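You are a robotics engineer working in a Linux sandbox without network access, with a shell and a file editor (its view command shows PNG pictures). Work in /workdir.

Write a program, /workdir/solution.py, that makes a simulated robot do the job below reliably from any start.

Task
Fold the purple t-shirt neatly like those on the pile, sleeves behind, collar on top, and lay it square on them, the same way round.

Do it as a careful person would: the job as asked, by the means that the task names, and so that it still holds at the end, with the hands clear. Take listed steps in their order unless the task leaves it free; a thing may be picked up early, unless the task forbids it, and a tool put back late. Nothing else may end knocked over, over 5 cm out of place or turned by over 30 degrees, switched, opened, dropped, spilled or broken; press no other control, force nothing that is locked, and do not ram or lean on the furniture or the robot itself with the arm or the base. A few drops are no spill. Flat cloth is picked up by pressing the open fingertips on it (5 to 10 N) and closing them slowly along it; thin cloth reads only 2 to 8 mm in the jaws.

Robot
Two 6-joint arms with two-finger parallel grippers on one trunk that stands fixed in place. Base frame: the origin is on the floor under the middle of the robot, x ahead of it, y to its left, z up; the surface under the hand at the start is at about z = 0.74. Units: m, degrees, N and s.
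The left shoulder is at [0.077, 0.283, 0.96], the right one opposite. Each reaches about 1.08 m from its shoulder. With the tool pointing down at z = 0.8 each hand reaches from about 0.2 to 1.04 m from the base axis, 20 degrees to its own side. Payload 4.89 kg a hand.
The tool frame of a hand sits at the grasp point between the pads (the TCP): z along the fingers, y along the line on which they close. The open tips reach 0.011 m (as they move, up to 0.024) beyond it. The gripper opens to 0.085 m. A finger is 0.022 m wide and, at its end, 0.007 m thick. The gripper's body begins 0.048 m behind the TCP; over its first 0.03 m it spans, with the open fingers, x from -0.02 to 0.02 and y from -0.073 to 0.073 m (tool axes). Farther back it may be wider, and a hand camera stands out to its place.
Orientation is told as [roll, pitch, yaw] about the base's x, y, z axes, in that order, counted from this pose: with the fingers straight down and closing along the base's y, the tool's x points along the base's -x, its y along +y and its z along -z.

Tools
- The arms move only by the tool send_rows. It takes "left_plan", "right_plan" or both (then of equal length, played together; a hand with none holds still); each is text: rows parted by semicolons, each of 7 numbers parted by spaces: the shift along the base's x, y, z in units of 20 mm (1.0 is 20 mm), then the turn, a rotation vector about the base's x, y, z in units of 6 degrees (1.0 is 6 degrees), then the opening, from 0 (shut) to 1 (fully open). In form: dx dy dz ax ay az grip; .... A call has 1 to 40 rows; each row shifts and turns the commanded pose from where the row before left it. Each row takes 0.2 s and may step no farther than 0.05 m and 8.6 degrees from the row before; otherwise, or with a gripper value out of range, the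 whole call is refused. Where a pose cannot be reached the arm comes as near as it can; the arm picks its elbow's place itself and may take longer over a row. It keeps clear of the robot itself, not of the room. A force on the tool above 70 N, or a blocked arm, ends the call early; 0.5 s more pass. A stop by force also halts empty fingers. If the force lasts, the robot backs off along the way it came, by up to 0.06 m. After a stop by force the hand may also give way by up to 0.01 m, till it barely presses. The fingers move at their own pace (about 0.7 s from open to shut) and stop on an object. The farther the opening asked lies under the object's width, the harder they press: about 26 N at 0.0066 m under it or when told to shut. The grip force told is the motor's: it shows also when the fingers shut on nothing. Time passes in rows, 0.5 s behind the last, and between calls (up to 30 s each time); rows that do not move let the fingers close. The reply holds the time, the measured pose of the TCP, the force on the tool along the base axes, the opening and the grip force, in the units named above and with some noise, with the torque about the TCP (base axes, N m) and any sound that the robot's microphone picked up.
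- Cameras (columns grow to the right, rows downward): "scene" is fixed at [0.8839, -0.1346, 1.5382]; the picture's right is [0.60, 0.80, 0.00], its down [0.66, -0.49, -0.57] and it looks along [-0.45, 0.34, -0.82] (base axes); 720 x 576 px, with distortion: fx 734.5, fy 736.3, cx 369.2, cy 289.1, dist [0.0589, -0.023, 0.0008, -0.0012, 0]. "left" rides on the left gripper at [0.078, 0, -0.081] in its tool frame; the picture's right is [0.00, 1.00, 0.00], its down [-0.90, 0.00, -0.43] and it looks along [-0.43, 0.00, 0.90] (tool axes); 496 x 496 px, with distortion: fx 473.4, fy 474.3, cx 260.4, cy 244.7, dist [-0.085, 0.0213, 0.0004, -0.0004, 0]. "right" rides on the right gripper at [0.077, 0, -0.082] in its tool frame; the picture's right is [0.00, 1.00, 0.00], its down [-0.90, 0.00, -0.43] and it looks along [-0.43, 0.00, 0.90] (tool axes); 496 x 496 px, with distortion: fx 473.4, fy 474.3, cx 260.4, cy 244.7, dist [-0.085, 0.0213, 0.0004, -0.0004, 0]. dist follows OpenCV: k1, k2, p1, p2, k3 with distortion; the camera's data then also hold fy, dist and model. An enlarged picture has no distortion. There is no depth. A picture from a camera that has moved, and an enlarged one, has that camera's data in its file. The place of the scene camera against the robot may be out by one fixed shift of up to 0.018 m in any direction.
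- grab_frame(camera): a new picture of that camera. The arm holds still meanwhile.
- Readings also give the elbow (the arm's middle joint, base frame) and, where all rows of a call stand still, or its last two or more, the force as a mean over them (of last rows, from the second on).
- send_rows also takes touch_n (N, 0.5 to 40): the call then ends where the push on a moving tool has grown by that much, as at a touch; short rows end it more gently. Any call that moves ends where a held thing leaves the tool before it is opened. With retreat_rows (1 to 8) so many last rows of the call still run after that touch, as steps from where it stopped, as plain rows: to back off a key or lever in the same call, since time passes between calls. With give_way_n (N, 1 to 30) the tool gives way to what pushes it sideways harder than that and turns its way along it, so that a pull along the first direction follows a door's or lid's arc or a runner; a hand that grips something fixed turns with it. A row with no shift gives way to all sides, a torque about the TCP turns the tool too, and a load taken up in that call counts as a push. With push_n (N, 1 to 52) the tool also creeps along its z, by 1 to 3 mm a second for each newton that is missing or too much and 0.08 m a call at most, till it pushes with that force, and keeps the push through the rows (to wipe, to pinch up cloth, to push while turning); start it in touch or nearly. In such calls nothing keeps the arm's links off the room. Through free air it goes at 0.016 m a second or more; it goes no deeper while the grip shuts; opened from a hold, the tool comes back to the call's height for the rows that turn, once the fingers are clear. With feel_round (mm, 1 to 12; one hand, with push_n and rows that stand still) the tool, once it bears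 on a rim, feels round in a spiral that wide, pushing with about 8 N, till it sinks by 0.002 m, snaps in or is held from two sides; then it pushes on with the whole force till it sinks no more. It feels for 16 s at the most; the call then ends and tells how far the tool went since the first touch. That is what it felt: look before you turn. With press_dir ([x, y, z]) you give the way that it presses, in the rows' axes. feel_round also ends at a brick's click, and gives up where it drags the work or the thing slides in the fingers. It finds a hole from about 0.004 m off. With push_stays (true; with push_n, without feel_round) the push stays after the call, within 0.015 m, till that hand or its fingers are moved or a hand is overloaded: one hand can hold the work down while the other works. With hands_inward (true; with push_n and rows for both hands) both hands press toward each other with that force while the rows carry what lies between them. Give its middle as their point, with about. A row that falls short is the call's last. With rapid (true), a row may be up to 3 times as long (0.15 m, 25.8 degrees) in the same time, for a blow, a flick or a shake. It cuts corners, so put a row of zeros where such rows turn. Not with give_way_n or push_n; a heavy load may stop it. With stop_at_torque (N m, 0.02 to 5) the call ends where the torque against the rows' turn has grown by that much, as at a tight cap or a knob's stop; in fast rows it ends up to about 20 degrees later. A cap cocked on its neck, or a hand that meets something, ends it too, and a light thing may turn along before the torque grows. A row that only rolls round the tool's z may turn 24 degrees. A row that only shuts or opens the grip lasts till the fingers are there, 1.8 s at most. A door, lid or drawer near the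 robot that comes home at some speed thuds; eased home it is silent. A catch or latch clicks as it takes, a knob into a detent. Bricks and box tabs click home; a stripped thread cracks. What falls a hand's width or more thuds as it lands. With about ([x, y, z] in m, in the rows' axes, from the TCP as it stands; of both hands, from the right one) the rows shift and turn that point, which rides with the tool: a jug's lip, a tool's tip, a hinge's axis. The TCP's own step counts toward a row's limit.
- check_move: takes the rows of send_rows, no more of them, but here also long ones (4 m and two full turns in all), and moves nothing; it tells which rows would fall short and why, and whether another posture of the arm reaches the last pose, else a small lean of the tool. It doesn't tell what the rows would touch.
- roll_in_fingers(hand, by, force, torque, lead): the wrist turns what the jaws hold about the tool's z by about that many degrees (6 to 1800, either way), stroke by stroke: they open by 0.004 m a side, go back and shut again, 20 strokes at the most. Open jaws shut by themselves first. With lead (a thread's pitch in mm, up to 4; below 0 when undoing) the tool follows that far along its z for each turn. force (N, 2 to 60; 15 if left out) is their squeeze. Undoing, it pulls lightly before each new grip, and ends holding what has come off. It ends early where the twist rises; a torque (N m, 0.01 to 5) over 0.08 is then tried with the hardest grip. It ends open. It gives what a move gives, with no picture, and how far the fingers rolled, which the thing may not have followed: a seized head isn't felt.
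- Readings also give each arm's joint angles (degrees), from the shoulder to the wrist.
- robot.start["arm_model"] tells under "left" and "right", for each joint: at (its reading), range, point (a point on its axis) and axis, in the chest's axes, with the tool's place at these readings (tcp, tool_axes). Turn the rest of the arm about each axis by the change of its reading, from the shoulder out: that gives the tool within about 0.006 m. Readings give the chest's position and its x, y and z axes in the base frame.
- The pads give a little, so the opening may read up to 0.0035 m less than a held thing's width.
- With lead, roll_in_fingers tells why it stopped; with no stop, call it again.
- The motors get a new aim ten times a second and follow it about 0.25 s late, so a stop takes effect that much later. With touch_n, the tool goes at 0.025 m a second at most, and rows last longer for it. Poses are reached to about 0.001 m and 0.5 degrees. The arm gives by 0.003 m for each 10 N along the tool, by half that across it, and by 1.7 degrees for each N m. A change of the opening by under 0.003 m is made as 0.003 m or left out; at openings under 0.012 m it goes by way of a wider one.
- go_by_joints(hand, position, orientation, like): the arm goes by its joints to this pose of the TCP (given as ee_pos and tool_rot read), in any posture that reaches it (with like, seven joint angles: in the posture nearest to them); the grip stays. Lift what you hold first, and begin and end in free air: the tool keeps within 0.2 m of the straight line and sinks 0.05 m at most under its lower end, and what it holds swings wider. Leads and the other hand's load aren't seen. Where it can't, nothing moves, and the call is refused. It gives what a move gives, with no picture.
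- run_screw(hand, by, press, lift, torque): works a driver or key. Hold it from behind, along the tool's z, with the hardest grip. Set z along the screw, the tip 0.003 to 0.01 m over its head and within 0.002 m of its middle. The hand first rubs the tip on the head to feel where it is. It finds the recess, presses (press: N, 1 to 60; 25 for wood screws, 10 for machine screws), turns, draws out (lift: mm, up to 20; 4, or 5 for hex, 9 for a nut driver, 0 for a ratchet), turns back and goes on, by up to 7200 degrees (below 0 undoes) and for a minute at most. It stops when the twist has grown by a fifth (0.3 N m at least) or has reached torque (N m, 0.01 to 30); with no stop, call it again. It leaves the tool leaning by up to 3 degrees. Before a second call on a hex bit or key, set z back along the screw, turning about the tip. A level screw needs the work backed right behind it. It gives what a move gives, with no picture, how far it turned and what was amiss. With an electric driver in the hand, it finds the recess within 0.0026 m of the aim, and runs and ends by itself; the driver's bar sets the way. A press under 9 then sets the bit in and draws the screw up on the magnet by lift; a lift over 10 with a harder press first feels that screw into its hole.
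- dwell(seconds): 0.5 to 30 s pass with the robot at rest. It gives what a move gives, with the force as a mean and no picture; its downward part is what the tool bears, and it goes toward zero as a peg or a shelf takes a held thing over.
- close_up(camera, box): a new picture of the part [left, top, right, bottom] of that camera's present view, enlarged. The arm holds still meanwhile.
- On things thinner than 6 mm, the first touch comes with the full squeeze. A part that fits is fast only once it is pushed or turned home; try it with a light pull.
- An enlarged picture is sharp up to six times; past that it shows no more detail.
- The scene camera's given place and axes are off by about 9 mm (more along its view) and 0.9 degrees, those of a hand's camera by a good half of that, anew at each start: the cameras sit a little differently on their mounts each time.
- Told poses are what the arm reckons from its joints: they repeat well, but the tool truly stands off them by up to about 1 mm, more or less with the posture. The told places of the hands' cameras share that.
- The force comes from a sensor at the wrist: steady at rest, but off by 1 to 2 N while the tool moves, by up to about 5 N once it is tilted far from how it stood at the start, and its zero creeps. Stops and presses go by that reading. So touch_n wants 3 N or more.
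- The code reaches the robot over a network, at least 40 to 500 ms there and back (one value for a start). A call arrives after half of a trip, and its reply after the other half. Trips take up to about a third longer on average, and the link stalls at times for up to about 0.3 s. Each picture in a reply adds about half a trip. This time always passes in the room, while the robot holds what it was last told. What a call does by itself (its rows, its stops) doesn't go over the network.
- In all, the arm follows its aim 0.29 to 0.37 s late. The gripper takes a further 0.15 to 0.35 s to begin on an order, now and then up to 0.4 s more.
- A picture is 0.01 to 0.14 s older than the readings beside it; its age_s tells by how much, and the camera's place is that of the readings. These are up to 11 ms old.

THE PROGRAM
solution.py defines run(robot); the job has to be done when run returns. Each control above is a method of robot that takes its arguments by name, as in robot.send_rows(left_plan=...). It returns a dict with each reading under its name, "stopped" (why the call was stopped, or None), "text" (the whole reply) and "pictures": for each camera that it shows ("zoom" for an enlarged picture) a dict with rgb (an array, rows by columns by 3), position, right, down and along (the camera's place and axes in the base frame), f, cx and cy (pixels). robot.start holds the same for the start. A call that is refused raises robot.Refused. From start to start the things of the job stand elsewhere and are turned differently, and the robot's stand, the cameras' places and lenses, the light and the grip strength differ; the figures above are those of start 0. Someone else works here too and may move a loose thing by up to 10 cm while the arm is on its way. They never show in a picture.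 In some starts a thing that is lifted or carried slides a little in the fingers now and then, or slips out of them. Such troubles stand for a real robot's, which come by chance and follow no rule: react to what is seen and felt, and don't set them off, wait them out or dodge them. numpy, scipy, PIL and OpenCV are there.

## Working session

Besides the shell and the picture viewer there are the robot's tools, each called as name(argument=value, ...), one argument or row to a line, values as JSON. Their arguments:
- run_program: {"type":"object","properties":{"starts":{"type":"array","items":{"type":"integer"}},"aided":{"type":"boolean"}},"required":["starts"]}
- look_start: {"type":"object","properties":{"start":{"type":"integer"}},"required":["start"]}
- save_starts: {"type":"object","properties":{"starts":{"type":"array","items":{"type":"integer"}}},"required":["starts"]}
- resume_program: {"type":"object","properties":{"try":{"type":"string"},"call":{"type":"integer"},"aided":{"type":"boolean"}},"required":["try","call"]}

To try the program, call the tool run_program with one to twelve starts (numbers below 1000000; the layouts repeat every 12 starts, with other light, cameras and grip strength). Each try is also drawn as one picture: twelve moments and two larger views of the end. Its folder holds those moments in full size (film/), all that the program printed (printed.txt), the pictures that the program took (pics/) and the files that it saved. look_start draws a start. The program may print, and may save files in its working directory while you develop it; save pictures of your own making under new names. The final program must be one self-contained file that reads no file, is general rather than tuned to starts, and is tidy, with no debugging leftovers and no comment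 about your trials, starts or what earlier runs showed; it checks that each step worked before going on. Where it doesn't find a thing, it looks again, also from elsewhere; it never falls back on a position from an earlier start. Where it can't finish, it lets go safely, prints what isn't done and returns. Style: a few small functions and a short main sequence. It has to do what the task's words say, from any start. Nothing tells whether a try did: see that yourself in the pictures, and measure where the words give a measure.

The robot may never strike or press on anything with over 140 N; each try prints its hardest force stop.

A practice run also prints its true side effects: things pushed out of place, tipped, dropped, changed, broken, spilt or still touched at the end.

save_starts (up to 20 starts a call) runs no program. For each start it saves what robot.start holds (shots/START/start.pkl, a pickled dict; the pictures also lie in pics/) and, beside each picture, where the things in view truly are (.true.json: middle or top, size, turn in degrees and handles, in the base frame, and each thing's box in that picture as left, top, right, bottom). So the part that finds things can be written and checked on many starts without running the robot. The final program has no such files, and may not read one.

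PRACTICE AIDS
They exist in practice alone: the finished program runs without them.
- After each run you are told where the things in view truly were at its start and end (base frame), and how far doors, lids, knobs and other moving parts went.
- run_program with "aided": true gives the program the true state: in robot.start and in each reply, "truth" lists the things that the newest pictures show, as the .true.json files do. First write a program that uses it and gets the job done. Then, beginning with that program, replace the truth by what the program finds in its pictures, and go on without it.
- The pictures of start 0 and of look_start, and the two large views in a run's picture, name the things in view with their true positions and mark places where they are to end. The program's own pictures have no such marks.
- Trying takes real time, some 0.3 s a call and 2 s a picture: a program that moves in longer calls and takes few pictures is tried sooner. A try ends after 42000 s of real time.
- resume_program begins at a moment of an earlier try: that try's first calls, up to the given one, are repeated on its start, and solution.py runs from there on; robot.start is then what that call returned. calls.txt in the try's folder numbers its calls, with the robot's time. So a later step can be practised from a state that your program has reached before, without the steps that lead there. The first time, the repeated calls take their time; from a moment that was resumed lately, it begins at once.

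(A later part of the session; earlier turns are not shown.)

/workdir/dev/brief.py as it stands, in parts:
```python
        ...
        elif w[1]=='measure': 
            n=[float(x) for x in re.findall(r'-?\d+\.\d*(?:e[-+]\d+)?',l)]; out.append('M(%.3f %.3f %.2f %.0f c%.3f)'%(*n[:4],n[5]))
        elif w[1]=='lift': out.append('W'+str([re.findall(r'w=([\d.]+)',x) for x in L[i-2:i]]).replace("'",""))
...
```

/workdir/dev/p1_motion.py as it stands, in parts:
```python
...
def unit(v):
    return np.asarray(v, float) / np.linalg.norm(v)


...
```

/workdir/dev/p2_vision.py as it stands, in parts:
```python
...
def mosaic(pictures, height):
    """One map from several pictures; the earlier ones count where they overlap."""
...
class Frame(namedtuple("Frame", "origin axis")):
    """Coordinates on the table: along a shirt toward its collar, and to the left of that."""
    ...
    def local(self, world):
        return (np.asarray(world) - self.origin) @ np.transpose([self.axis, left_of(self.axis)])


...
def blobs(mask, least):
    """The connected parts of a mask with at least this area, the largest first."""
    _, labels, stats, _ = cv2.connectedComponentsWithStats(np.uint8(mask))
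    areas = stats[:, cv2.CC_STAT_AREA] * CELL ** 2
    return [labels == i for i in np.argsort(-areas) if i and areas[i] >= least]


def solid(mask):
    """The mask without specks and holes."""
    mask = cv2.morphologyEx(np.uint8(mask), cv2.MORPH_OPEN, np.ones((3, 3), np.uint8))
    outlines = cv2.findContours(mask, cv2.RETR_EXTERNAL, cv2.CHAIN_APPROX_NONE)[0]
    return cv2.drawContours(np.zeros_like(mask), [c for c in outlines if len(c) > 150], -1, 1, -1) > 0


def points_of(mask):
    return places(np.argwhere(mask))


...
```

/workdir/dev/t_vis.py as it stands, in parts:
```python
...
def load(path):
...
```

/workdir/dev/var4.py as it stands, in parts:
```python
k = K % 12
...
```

```bash
cd /workdir; cat dev/t_done.py; python3 dev/t_done.py 017; grep -h -A1 "## done" runs/017_start*/log.txt | cut -c1-60 | head -3; grep -h "_done_right\]" runs/017_start*/log.txt | awk 'NR%3==1' | cut -c1-260
```

```text
"""t_done.py RUN [starts]: final top views (from the overhead look) in the pile's frame"""
exec(open('/workdir/dev/t_vis.py').read()); import re
ims=[]
dirs=sorted(glob.glob(f'/workdir/runs/{sys.argv[1]}_start*'),key=lambda d:int(d.split('start')[-1]))
if len(sys.argv)>2: dirs=[d for d in dirs if d.split('start')[-1] in sys.argv[2].split(',')]
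for d in dirs:
    fs=sorted(glob.glob(d+'/v*_done_right.png'))
    if not fs: continue
    P=[load(f[:-4]) for f in fs[-5:]]
    line=[l for l in open(d+'/log.txt') if l.startswith('## table')][0]
    n=[float(x) for x in re.findall(r'-?\d+\.\d*',line)]
    pile=Pile(Frame(np.array(n[:2]),unit(n[2:4])),n[4],n[5])
    v=top_view(P[0] if len(P)>1 and P[0]['position'][0]<P[1]['position'][0] else P[-1],0.80)
    g=np.stack(np.meshgrid(np.arange(0.16,-0.16,-0.0005),np.arange(0.14,-0.14,-0.0005),indexing='ij'),-1)
    c=np.float32((pile.frame.world(g)-ORIGIN)/CELL); im=cv2.remap(v.rgb,c[...,1],c[...,0],cv2.INTER_CUBIC)
    im=np.uint8(np.clip(np.float32(im)*(125/np.median(im[200:440,160:400].mean(2))),0,255))
    for L,W,col in((0.229,0.189,(255,0,0)),(0.279,0.239,(0,160,0)),(0.179,0.139,(0,160,0))):
        cv2.rectangle(im,(int(280-W*1000),int(320-L*1000)),(int(280+W*1000),int(320+L*1000)),col,1)
    cv2.putText(im,d.split('start')[-1],(4,30),0,1,(255,0,0),2); ims.append(im)
sheet(ims,min(len(ims),4 if len(ims)<9 else 6),0.75 if len(ims)<9 else 0.56)
## done
[99 send15 t=213.4 real=2967] l: [0.421, 0.421, 1.154] [0, 0
--
[100 v100_done_right] {'own_corners': [[0.604, -0.232, 0.788], [0.601, -0.297, 0.795], [0.524, -0.357, 0.806], [0.476, -0.284, 0.794]], 'neck': [0.558, -0.377, 0.813], 'lies_open': 0.27}
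[110 v110_done_right] {'own_corners': [[0.604, -0.232, 0.788], [0.601, -0.297, 0.795], [0.524, -0.357, 0.806], [0.476, -0.284, 0.794]], 'neck': [0.558, -0.377, 0.813], 'lies_open': 0.27}
[102 v102_done_right] {'own_corners': [[0.841, -0.12, 0.789], [0.854, -0.161, 0.789], [0.774, -0.223, 0.787], [0.753, -0.193, 0.801]], 'neck': [0.854, -0.104, 0.792], 'lies_open': 0.28}
[112 v112_done_right] {'own_corners': [[0.841, -0.12, 0.789], [0.854, -0.161, 0.789], [0.774, -0.223, 0.787], [0.753, -0.193, 0.801]], 'neck': [0.854, -0.104, 0.792], 'lies_open': 0.28}
[102 v102_done_right] {'own_corners': [[0.606, -0.268, 0.794], [0.59, -0.314, 0.796], [0.487, -0.347, 0.794], [0.498, -0.227, 0.792]], 'neck': [0.614, -0.293, 0.792], 'lies_open': 0.26}
[100 v100_done_right] {'own_corners': [[0.652, -0.229, 0.791], [0.654, -0.276, 0.796], [0.554, -0.3, 0.79], [0.554, -0.246, 0.788]], 'neck': [0.666, -0.262, 0.803], 'lies_open': 0.28}
[110 v110_done_right] {'own_corners': [[0.652, -0.229, 0.791], [0.654, -0.276, 0.796], [0.554, -0.3, 0.79], [0.554, -0.246, 0.788]], 'neck': [0.666, -0.262, 0.803], 'lies_open': 0.28}
[102 v102_done_right] {'own_corners': [[0.645, -0.114, 0.792], [0.673, -0.16, 0.791], [0.622, -0.24, 0.792], [0.61, -0.161, 0.79]], 'neck': [0.659, -0.113, 0.793], 'lies_open': 0.29}
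[112 v112_done_right] {'own_corners': [[0.645, -0.114, 0.792], [0.673, -0.16, 0.791], [0.622, -0.24, 0.792], [0.61, -0.161, 0.79]], 'neck': [0.659, -0.113, 0.793], 'lies_open': 0.29}
[102 v102_done_right] {'own_corners': [[0.614, -0.268, 0.807], [0.567, -0.345, 0.794], [0.506, -0.322, 0.791], [0.494, -0.232, 0.791]], 'neck': [0.593, -0.283, 0.813], 'lies_open': 0.25}
[98 v098_done_right] {'own_corners': [[0.708, -0.285, 0.789], [0.709, -0.325, 0.792], [0.625, -0.372, 0.791], [0.594, -0.283, 0.79]], 'neck': [0.726, -0.297, 0.797], 'lies_open': 0.26}
[108 v108_done_right] {'own_corners': [[0.708, -0.285, 0.789], [0.709, -0.325, 0.792], [0.625, -0.372, 0.791], [0.594, -0.283, 0.79]], 'neck': [0.726, -0.297, 0.797], 'lies_open': 0.26}Traceback (most recent call last):
  File "/workdir/dev/t_done.py", line 2, in <module>
    exec(open('/workdir/dev/t_vis.py').read()); import re
    ~~~~^^^^^^^^^^^^^^^^^^^^^^^^^^^^^^^^^^^^^^
  File "<string>", line 2, in <module>
FileNotFoundError: [Errno 2] No such file or directory: 'p1_motion.py'
```

View /tmp/a.png

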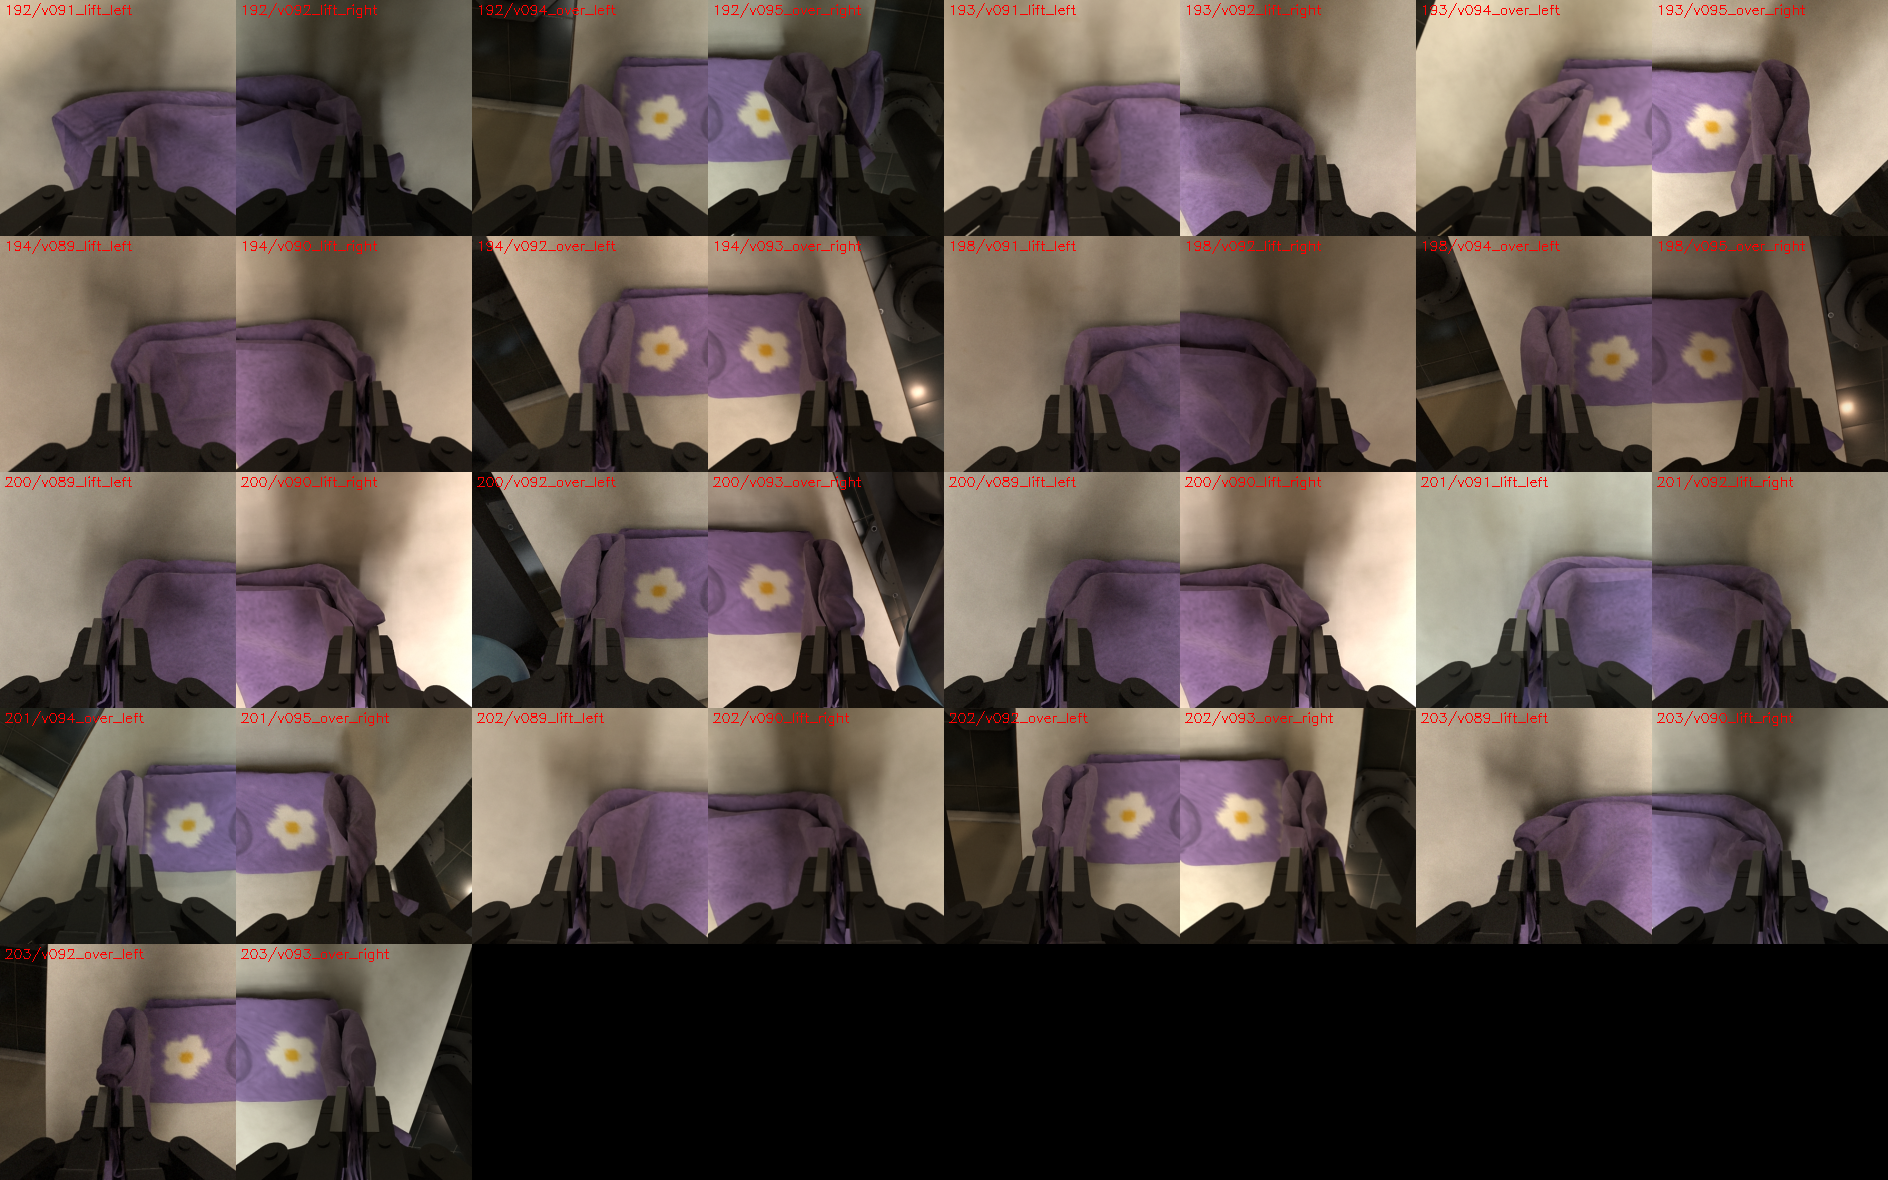

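```bash
cd /workdir/dev
python3 t_done.py 017; cat t_vis.py
```

```text
import glob, json, sys, time
exec(open('p1_motion.py').read()+open('p2_vision.py').read())
def load(path):
    d=json.load(open(path+'.json')); d={k:(np.array(v,float) if isinstance(v,list) and k!='truth' else v) for k,v in d.items()}
    d['rgb']=cv2.imread(path+'.png')[:,:,::-1].copy()
    if 'hand_pose' in d: d['free']=finger_mask(d,d['hand_pose'],d['width']); return corrected(d,d['error'])
    A=axes(d); zt=0.9025*A[2]-0.43*A[1]; yt=A[0]; xt=np.cross(yt,zt)
    tcp=d['position']-0.078*xt+0.081*zt
    class R: start={'left_ee_pos':tcp,'left_tool_rot':Rotation.from_matrix(np.column_stack([-xt,yt,-zt])).as_euler('xyz',degrees=True)}
    d['free']=finger_mask(d,Arms(R).at('left'),0.085)
    return d
def crop(im,mask,size=600):
    c=np.argwhere(mask); c=((c.min(0)+c.max(0))//2)
    im=np.pad(im,((size,size),(size,size),(0,0))); return im[c[0]+size//2:c[0]+size*3//2,c[1]+size//2:c[1]+size*3//2]
def pt(p): return tuple(int(v) for v in cells(p)[::-1])
def sheet(ims,cols,scale,name='/tmp/a.png'):
    ims=[cv2.resize(m,None,fx=scale,fy=scale,interpolation=cv2.INTER_AREA) for m in ims]
    while len(ims)%cols: ims.append(ims[0]*0)
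    cv2.imwrite(name,np.vstack([np.hstack(ims[i:i+cols]) for i in range(0,len(ims),cols)])[:,:,::-1])
```

View /tmp/a.png

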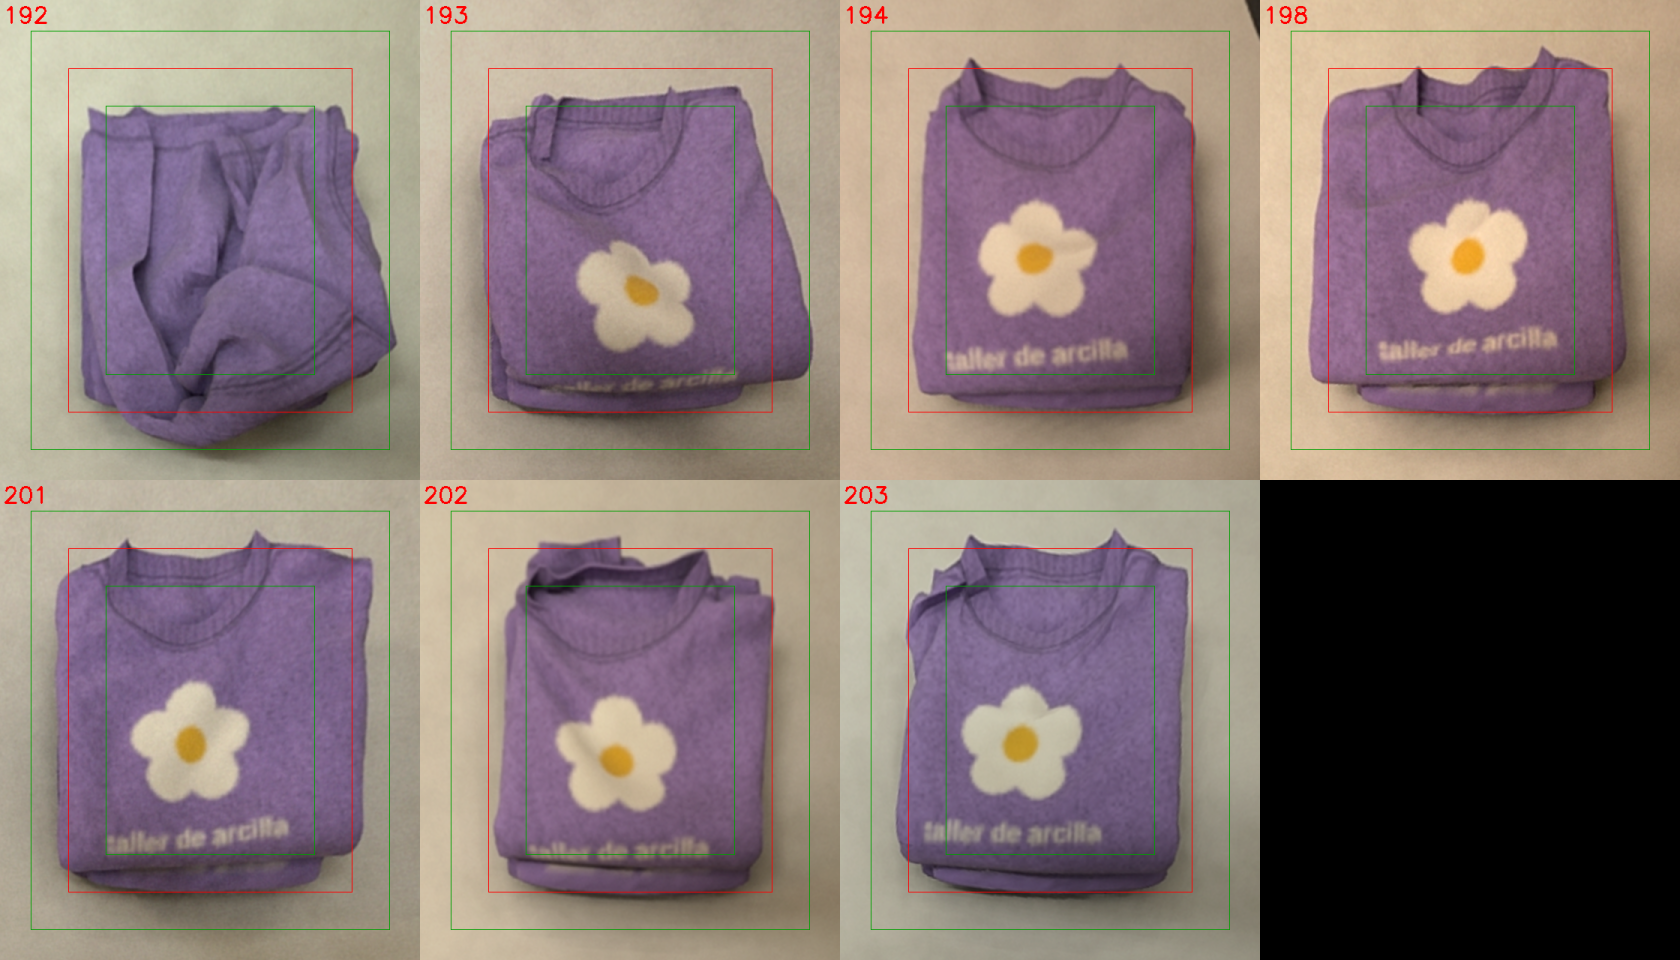

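```bash
cd /workdir/dev; cat show.py; python3 show.py 017 flat,side1,side-1,hem 192,193,202,203,194,201 500 0.62 
```

```text
"""show.py RUN stages(comma) starts(comma or all) size scale [cols]: top views (robot's view, far = up) of the first survey picture(s) per stage"""
exec(open('/workdir/dev/t_vis.py').read())
import re
run,stages,starts,size,scale=sys.argv[1],sys.argv[2].split(','),sys.argv[3],int(sys.argv[4]),float(sys.argv[5])
dirs=sorted(glob.glob(f'/workdir/runs/{run}_start*'),key=lambda d:int(d.split('start')[-1]))
if starts!='all': dirs=[d for d in dirs if d.split('start')[-1] in starts.split(',')]
ims=[]
for d in dirs:
    for st in stages:
        if st=='flat': st=sorted(re.sub(r'.*v\d+_(.*)_\w+\.png',r'\1',f) for f in glob.glob(d+'/v*_spread?_*.png'))[-1]
        fs=sorted(glob.glob(d+f'/v???_{st}_left.png')+glob.glob(d+f'/v???_{st}_right.png'))
        if not fs:
            if len(stages)>1: ims.append(np.zeros((size,size,3),np.uint8))
            continue
        P=[load(f[:-4]) for f in fs]; v=mosaic(P[:1] if st.startswith('done') else P[:2],0.795 if st.startswith('done') else 0.748)
        T=[t for t in (P[0].get('truth') or []) if t['name']=='purple t-shirt'] if not isinstance(P[0].get('truth'),np.ndarray) else []
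        B=blobs(solid(v.purple),0.008)
        c=P[0]['position'][:2]+P[0]['along'][:2]*(P[0]['position'][2]-0.74)/-P[0]['along'][2]
        sh=min(B,key=lambda b:np.linalg.norm(points_of(b).mean(0)-c))
        im=np.uint8(np.clip(np.float32(v.rgb)*(125/np.median(v.rgb[sh].mean(1))),0,255))
        im=crop(im,sh,size)[::-1,::-1].copy()
        cv2.putText(im,d.split('start')[-1]+' '+st,(4,int(16/scale)),0,0.5/scale,(255,0,0),max(1,int(1.5/scale)))
        ims.append(im)
sheet(ims,int(sys.argv[6]) if len(sys.argv)>6 else len(stages),scale)
```

View /tmp/a.png

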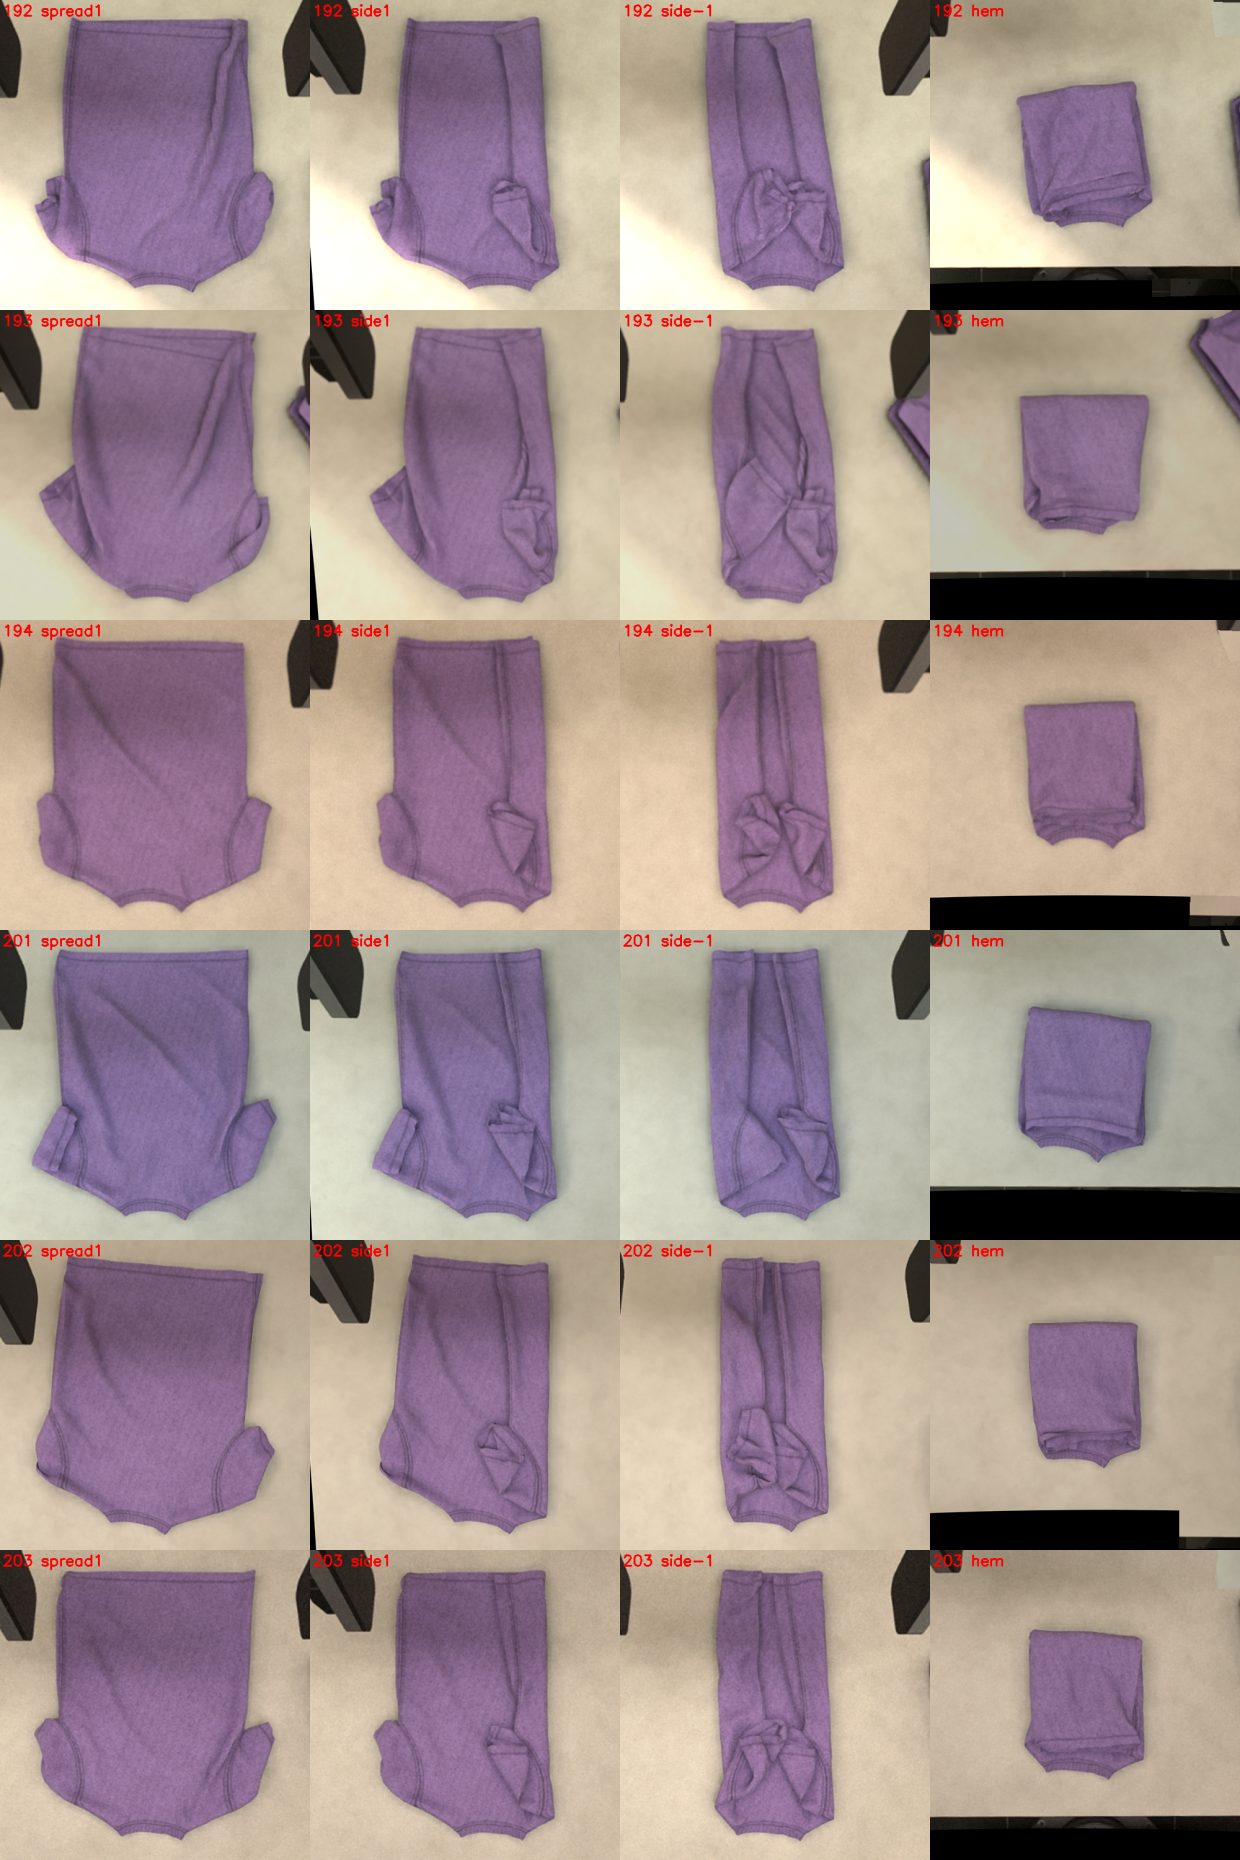

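```bash
cd /workdir/dev; cat > t_width.py <<'E'
exec(open('/workdir/dev/t_vis.py').read()); import re
def shirt_of(d,st,z=0.748):
    fs=sorted(glob.glob(d+f'/v???_{st}_left.png')+glob.glob(d+f'/v???_{st}_right.png'))
    if not fs: return None
    P=[load(f[:-4]) for f in fs]; v=mosaic(P[:2],z)
    c=P[0]['position'][:2]+P[0]['along'][:2]*(P[0]['position'][2]-0.74)/-P[0]['along'][2]
    return min(blobs(solid(v.purple),0.008),key=lambda b:np.linalg.norm(points_of(b).mean(0)-c))
def prof(sh,fr,al):
    L=fr.local(points_of(sh)); return np.array([np.percentile(L[abs(L[:,0]-a)<0.015,1],[99.5,0.5]) for a in al])
for d in sorted(glob.glob(f'/workdir/runs/{sys.argv[1]}_start*'),key=lambda d:int(d.split('start')[-1])):
    L=open(d+'/log.txt').read().split('\n')
    s=[l for l in L if l.startswith('## side')][:2]
    if len(s)<2: continue
    n=[[float(x) for x in re.findall(r'-?\d+\.\d*(?:e[-+]\d+)?',l)] for l in s]
    fr=[Frame(np.array(k[-4:-2]),unit(k[-2:])) for k in n]
    flat=sorted(re.sub(r'.*v\d+_(.*)_\w+\.png',r'\1',f) for f in glob.glob(d+'/v*_spread?_*.png'))[-1]
    a,b,c=shirt_of(d,flat,0.745),shirt_of(d,'side1'),shirt_of(d,'side-1')
    if c is None: continue
    al=[0.03,0.15,0.25,0.33]; I=lambda x:np.round(np.array(x)*1000).astype(int).tolist()
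    pa,pb,pc=prof(a,fr[0],al),prof(b,fr[1],al),prof(c,fr[1],al)
    print(d.split('start')[-1],'flatw',I(pa[:2,0]-pa[:2,1]),'sl',I(n[0][2:4]),I(n[1][2:4]),'shift',I(fr[0].local(fr[1].origin)),'R',I(pb[:,0]),'then R',I(pc[:,0]),'L',I(-pc[:,1]),'W',I(pc[:,0]-pc[:,1]))
E
python3 t_width.py 017; python3 t_width.py 015
```

```text
192 flatw [290, 304] sl [285, 179] [283, 203] shift [-4, -3] R [84, 85, 85, 89] then R [86, 95, 106, 114] L [83, 89, 85, 82] W [170, 184, 191, 197]
193 flatw [281, 292] sl [295, 172] [261, 203] shift [-4, 4] R [74, 86, 94, 97] then R [82, 99, 111, 115] L [74, 87, 81, 71] W [156, 186, 192, 186]
194 flatw [306, 312] sl [269, 189] [309, 185] shift [1, -1] R [86, 89, 86, 86] then R [85, 91, 94, 96] L [76, 81, 84, 86] W [161, 172, 178, 182]
198 flatw [309, 313] sl [309, 186] [275, 197] shift [0, -8] R [91, 91, 88, 85] then R [91, 99, 101, 98] L [81, 95, 102, 103] W [172, 194, 203, 201]
200 flatw [312, 314] sl [254, 188] [310, 225] shift [-2, -3] R [88, 91, 92, 94] then R [91, 98, 107, 116] L [84, 86, 81, 75] W [175, 184, 188, 191]
201 flatw [312, 308] sl [263, 195] [326, 198] shift [-2, -2] R [84, 90, 90, 91] then R [86, 95, 99, 106] L [86, 95, 95, 94] W [172, 190, 193, 200]
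202 flatw [317, 314] sl [281, 201] [325, 182] shift [-2, 2] R [75, 80, 84, 86] then R [75, 83, 91, 100] L [84, 81, 76, 72] W [159, 164, 167, 171]
203 flatw [312, 311] sl [261, 192] [251, 192] shift [-4, -1] R [84, 86, 86, 88] then R [84, 89, 94, 95] L [80, 86, 85, 81] W [164, 175, 179, 176]
182 flatw [297, 274] sl [327, 173] [297, 214] shift [-1, -4] R [88, 88, 90, 89] then R [91, 101, 113, 120] L [86, 83, 72, 58] W [177, 184, 185, 178]
183 flatw [298, 301] sl [351, 167] [328, 208] shift [0, -3] R [83, 88, 85, 81] then R [84, 102, 114, 122] L [89, 83, 73, 65] W [174, 185, 187, 187]
185 flatw [302, 316] sl [286, 198] [319, 189] shift [-3, -2] R [66, 79, 82, 83] then R [79, 96, 109, 123] L [82, 74, 58, 44] W [161, 170, 167, 167]
186 flatw [302, 311] sl [346, 175] [281, 204] shift [-3, -7] R [83, 86, 83, 80] then R [85, 97, 103, 106] L [82, 73, 63, 57] W [166, 170, 166, 163]
188 flatw [313, 312] sl [264, 193] [299, 232] shift [-2, -3] R [86, 92, 91, 89] then R [96, 107, 112, 118] L [71, 74, 71, 67] W [167, 181, 183, 186]
189 flatw [312, 314] sl [263, 203] [259, 205] shift [-3, -2] R [85, 87, 83, 84] then R [91, 108, 119, 126] L [85, 75, 61, 59] W [177, 184, 180, 185]
190 flatw [314, 318] sl [257, 196] [323, 205] shift [-3, -4] R [79, 88, 86, 90] then R [81, 93, 98, 114] L [74, 78, 77, 72] W [155, 171, 175, 186]
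191 flatw [286, 298] sl [324, 176] [273, 203] shift [-1, -3] R [79, 83, 86, 89] then R [79, 91, 103, 109] L [87, 85, 81, 81] W [166, 176, 185, 190]
```

```bash
cd /workdir; python3 - <<'E'
import glob,json,numpy as np
for d in sorted(glob.glob('runs/01[57]_start*'),key=lambda d:int(d.split('start')[-1])):
    out=[]
    for st in('spread1','side1','side-1','hem','done'):
        fs=sorted(glob.glob(d+f'/v???_{st}_*.json'))
        if not fs: continue
        T=json.load(open(fs[0]))['truth'] or []
        t=[t for t in T if t['name']=='purple t-shirt']
        if t: out.append((st,t[0]['top_z'],t[0]['centre'][2]))
        if st=='done' and t:
            c=np.array(t[0]['corners']); out.append(np.round(np.linalg.norm(c[:,:2]-np.roll(c,1,0)[:,:2],axis=1),3).tolist())
            out.append([(x['centre'],x['yaw']) for x in T if 'yaw' in x][:1]); out.append(t[0]['centre'])
    print(d.split('start')[-1],out)
E
```

```text
180 [('spread1', 0.766, 0.746)]
181 [('spread1', 0.771, 0.745), ('side1', 0.772, 0.747)]
182 [('spread1', 0.774, 0.746), ('side1', 0.78, 0.748), ('side-1', 0.775, 0.749), ('hem', 0.788, 0.755), ('done', 0.822, 0.796), [0.187, 0.209, 0.157, 0.205], [([0.516, -0.263, 0.771], -109.0)], [0.507, -0.263, 0.796]]
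183 [('spread1', 0.774, 0.745), ('side1', 0.781, 0.747), ('side-1', 0.776, 0.749), ('done', 0.843, 0.8), [0.185, 0.182, 0.192, 0.149], [([0.626, -0.251, 0.771], -87.0)], [0.62, -0.257, 0.8]]
184 [('spread1', 0.764, 0.745), ('side1', 0.772, 0.747)]
185 [('spread1', 0.77, 0.745), ('side1', 0.77, 0.746), ('side-1', 0.79, 0.749), ('hem', 0.803, 0.756), ('done', 0.835, 0.803), [0.159, 0.161, 0.198, 0.163], [([0.512, -0.6, 0.771], -100.0)], [0.499, -0.611, 0.803]]
186 [('spread1', 0.771, 0.745), ('side1', 0.774, 0.747), ('side-1', 0.781, 0.749), ('hem', 0.78, 0.754), ('done', 0.866, 0.801), [0.171, 0.189, 0.163, 0.189], [([0.566, -0.235, 0.771], -103.0)], [0.547, -0.245, 0.801]]
187 [('spread1', 0.771, 0.746)]
188 [('spread1', 0.766, 0.745), ('side1', 0.772, 0.746), ('side-1', 0.774, 0.748)]
189 [('spread1', 0.767, 0.745), ('side1', 0.769, 0.746), ('side-1', 0.771, 0.748), ('hem', 0.78, 0.753), ('done', 0.839, 0.796), [0.196, 0.171, 0.176, 0.193], [([0.576, -0.186, 0.771], -56.0)], [0.585, -0.173, 0.796]]
190 [('spread1', 0.764, 0.745), ('side1', 0.778, 0.747), ('side-1', 0.779, 0.749), ('hem', 0.782, 0.754), ('done', 0.827, 0.797), [0.186, 0.167, 0.183, 0.178], [([0.507, -0.298, 0.771], -87.0)], [0.503, -0.299, 0.797]]
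191 [('spread1', 0.771, 0.746), ('side1', 0.769, 0.747), ('side-1', 0.773, 0.749), ('hem', 0.792, 0.755), ('done', 0.828, 0.797), [0.198, 0.185, 0.196, 0.162], [([0.618, -0.321, 0.771], -80.0)], [0.615, -0.32, 0.797]]
192 [('spread1', 0.773, 0.746), ('side1', 0.771, 0.747), ('side-1', 0.771, 0.748), ('hem', 0.793, 0.754), ('done', 0.843, 0.802), [0.218, 0.163, 0.18, 0.162], [([0.53, -0.288, 0.771], -84.0)], [0.499, -0.32, 0.802]]
193 [('spread1', 0.773, 0.746), ('side1', 0.777, 0.747), ('side-1', 0.777, 0.749), ('hem', 0.785, 0.755), ('done', 0.827, 0.798), [0.162, 0.198, 0.206, 0.166], [([0.783, -0.168, 0.771], -57.0)], [0.774, -0.183, 0.798]]
194 [('spread1', 0.773, 0.745), ('side1', 0.773, 0.747), ('side-1', 0.779, 0.748), ('hem', 0.777, 0.753), ('done', 0.819, 0.796), [0.176, 0.181, 0.173, 0.194], [([0.518, -0.264, 0.771], -109.0)], [0.508, -0.263, 0.796]]
195 [('spread1', 0.769, 0.746)]
196 [('spread1', 0.765, 0.745)]
197 [('spread1', 0.776, 0.746)]
198 [('spread1', 0.777, 0.746), ('side1', 0.777, 0.747), ('side-1', 0.773, 0.748), ('hem', 0.78, 0.753), ('done', 0.815, 0.794), [0.206, 0.187, 0.184, 0.186], [([0.566, -0.235, 0.771], -103.0)], [0.565, -0.234, 0.794]]
199 [('spread1', 0.771, 0.746)]
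200 [('spread1', 0.767, 0.745), ('side1', 0.772, 0.747), ('side-1', 0.773, 0.748), ('hem', 0.777, 0.753)]
201 [('spread1', 0.763, 0.745), ('side1', 0.77, 0.747), ('side-1', 0.774, 0.747), ('hem', 0.779, 0.752), ('done', 0.818, 0.794), [0.187, 0.197, 0.188, 0.203], [([0.576, -0.186, 0.771], -56.0)], [0.578, -0.185, 0.794]]
202 [('spread1', 0.767, 0.745), ('side1', 0.768, 0.746), ('side-1', 0.77, 0.748), ('hem', 0.774, 0.753), ('done', 0.827, 0.795), [0.201, 0.173, 0.189, 0.155], [([0.507, -0.298, 0.771], -87.0)], [0.503, -0.296, 0.795]]
203 [('spread1', 0.772, 0.745), ('side1', 0.772, 0.747), ('side-1', 0.779, 0.748), ('hem', 0.777, 0.753), ('done', 0.822, 0.795), [0.198, 0.174, 0.193, 0.164], [([0.62, -0.322, 0.771], -80.0)], [0.612, -0.317, 0.795]]
```

```bash
cd /workdir/dev; python3 show.py 017 respread0,respread1,respread2,respread3,respread4,respread5 195,199,193,194,202,203 620 0.48
```

```text
(no output)
```

View /tmp/a.png

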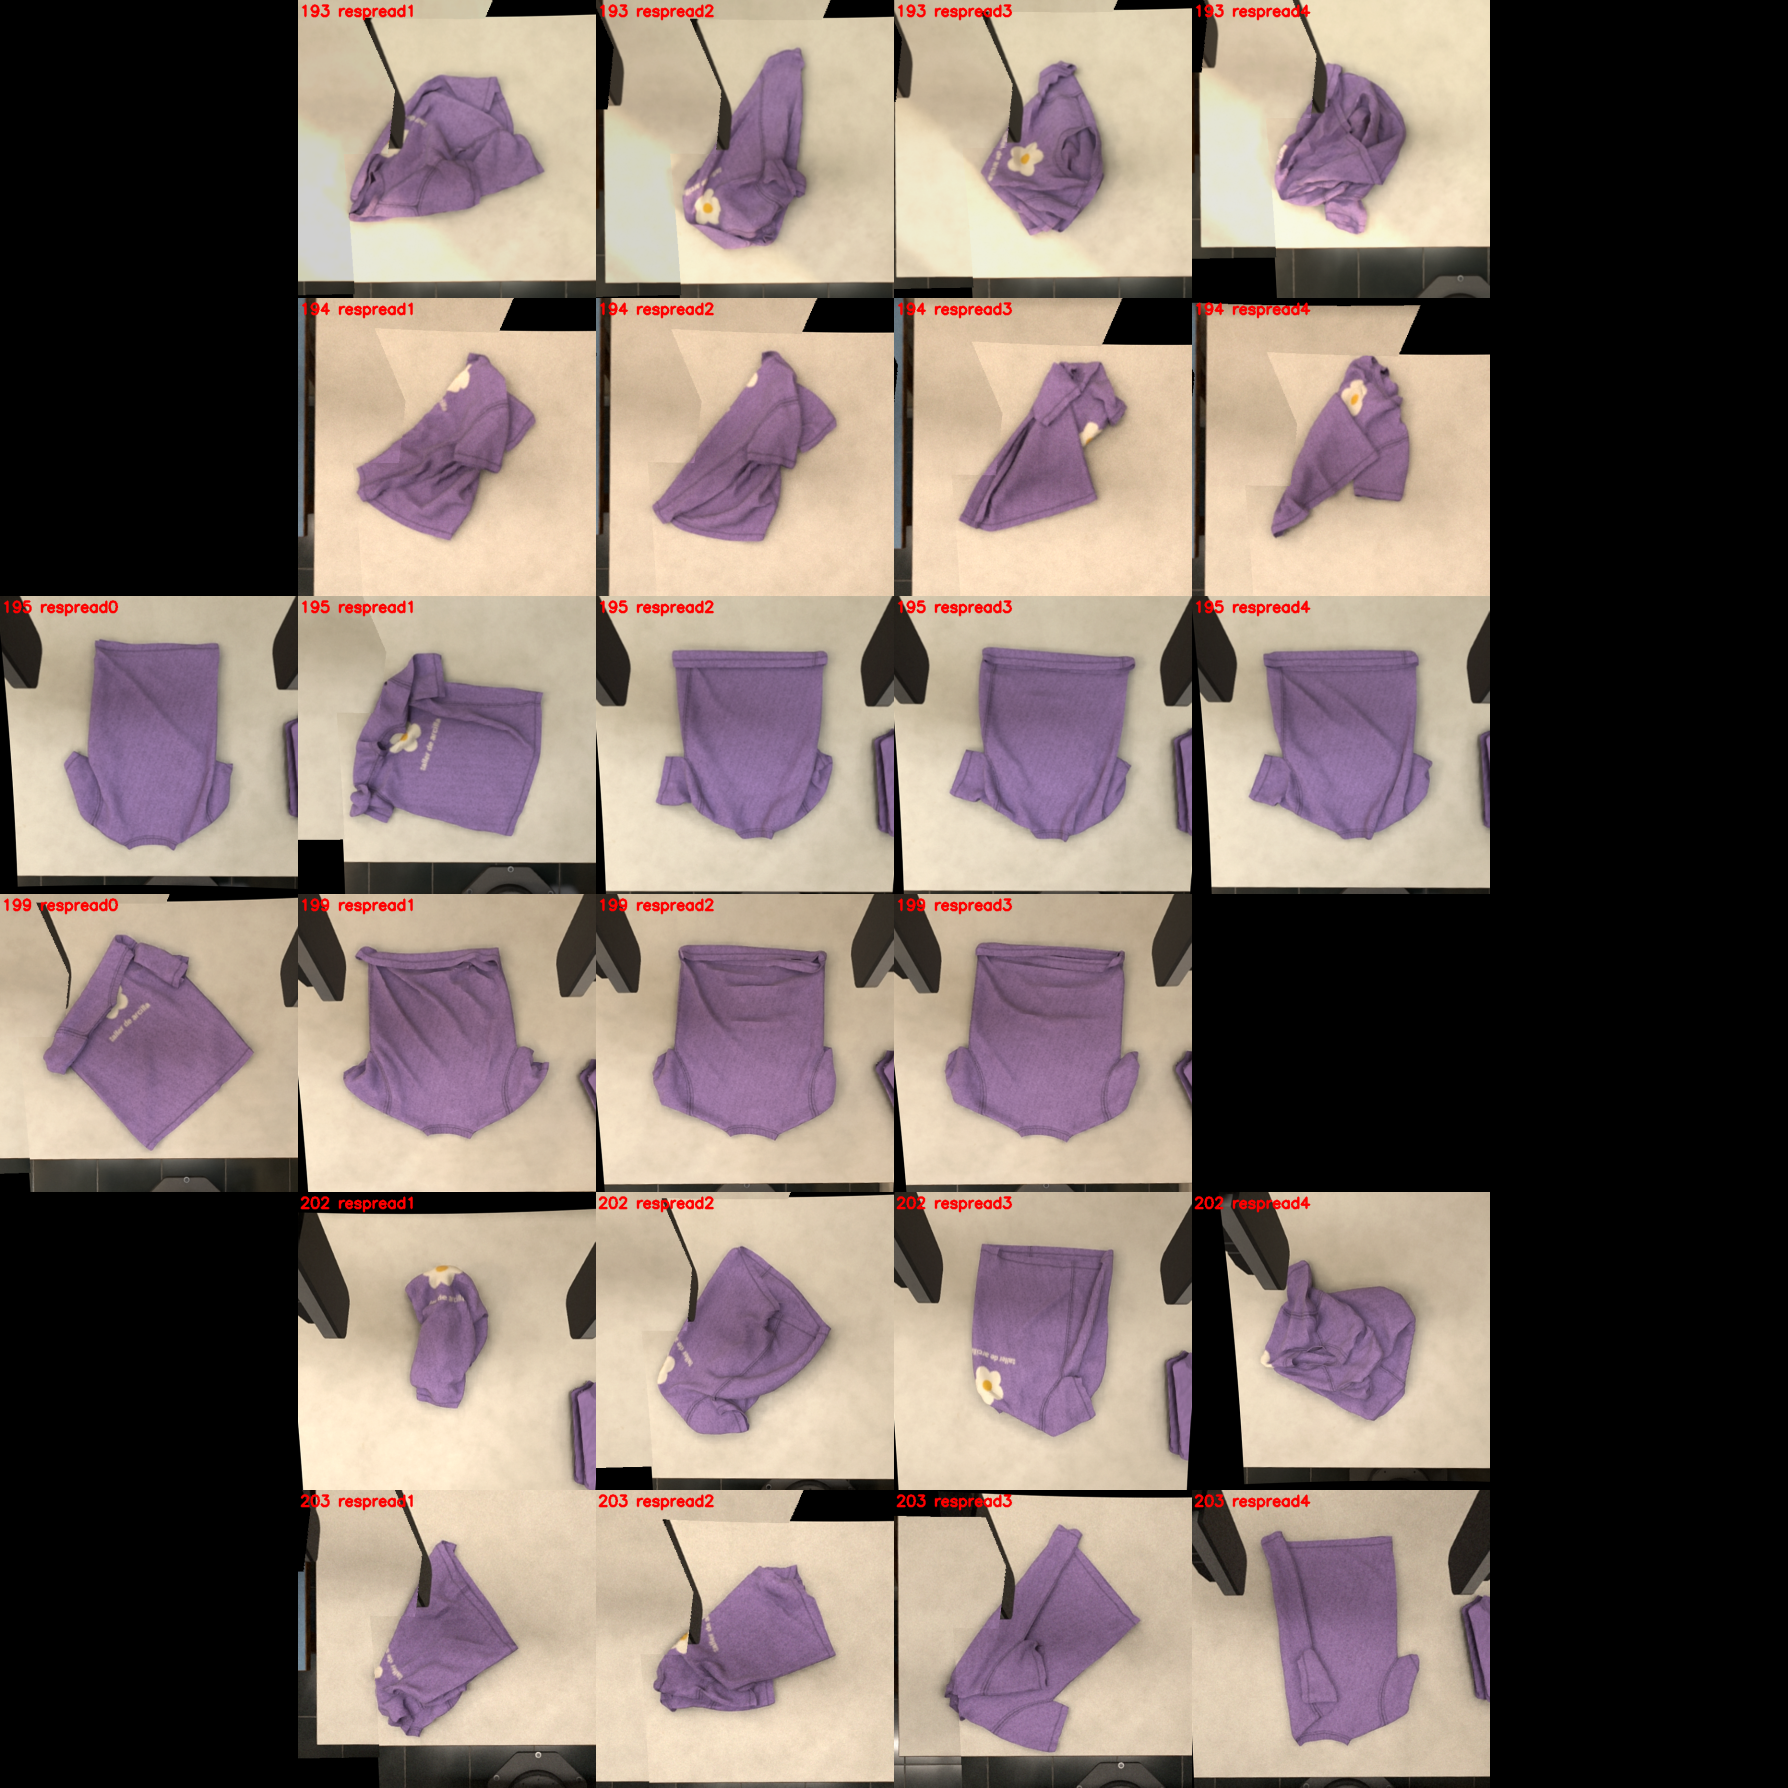

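```bash
cd /workdir/dev; cat mkset.py; cat t_fit2.py; ls -la /tmp/set.pkl
```

```text
exec(open('/workdir/dev/t_vis.py').read())
import pickle,re,os
out=pickle.load(open('/tmp/set.pkl','rb')) if os.path.exists('/tmp/set.pkl') else {}
for run in sys.argv[1:]:
  for d in sorted(glob.glob(f'/workdir/runs/{run}_start*')):
    fs=sorted(glob.glob(d+'/v???_*_left.png')+glob.glob(d+'/v???_*_right.png'))
    groups={}
    for f in fs:
        st=re.sub(r'.*v\d+_(.*)_\w+\.png',r'\1',f)
        if st.startswith('spread') or st in('table','mishap'): groups.setdefault(st,[]).append(f)
    for st,g in groups.items():
        P=[load(f[:-4]) for f in g[:3]]
        T=[t for t in (P[0].get('truth') or []) if t['name']=='purple t-shirt']
        if not T or 'own_corners' not in T[0]: continue
        oc=np.array(T[0]['own_corners']); 
        v=mosaic(P,0.745); B=blobs(solid(v.purple),0.012)
        if not B: continue
        sh=min(B,key=lambda b:np.linalg.norm(points_of(b).mean(0)-oc[:,:2].mean(0)))
        out[(os.path.basename(d),st)]=(cv2.imencode('.png',v.rgb*grown(sh,0.03)[...,None].astype(np.uint8))[1],np.packbits(v.purple),np.packbits(sh),oc,T[0]['neck'],T[0]['lies_open'])
pickle.dump(out,open('/tmp/set.pkl','wb')); print(len(out))
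exec(open('/workdir/dev/t_fit.py').read().split("MODEL=")[0])
t0=time.time()
for k in S:
    v,sh,oc,neck,op=get(k); L=read_lie(v,sh)
    if L is None:
        if op>0.4: print(k,op,'None')
        continue
    e=min(np.linalg.norm(L.hem-cc,axis=1).max() for cc in (oc[:2,:2],oc[1::-1,:2]))
    if e>0.03 or op>0.8 and k[0][:3]=='015': print(k[0][9:],k[1],op,'err %.3f fit %.2f span %.2f ax %d'%(e,L.fit,L.span,bearing(L.frame.axis)))
print((time.time()-t0)/len(S))
-rw-r--r-- 1 agent agent 90424914 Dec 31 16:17 /tmp/set.pkl
```

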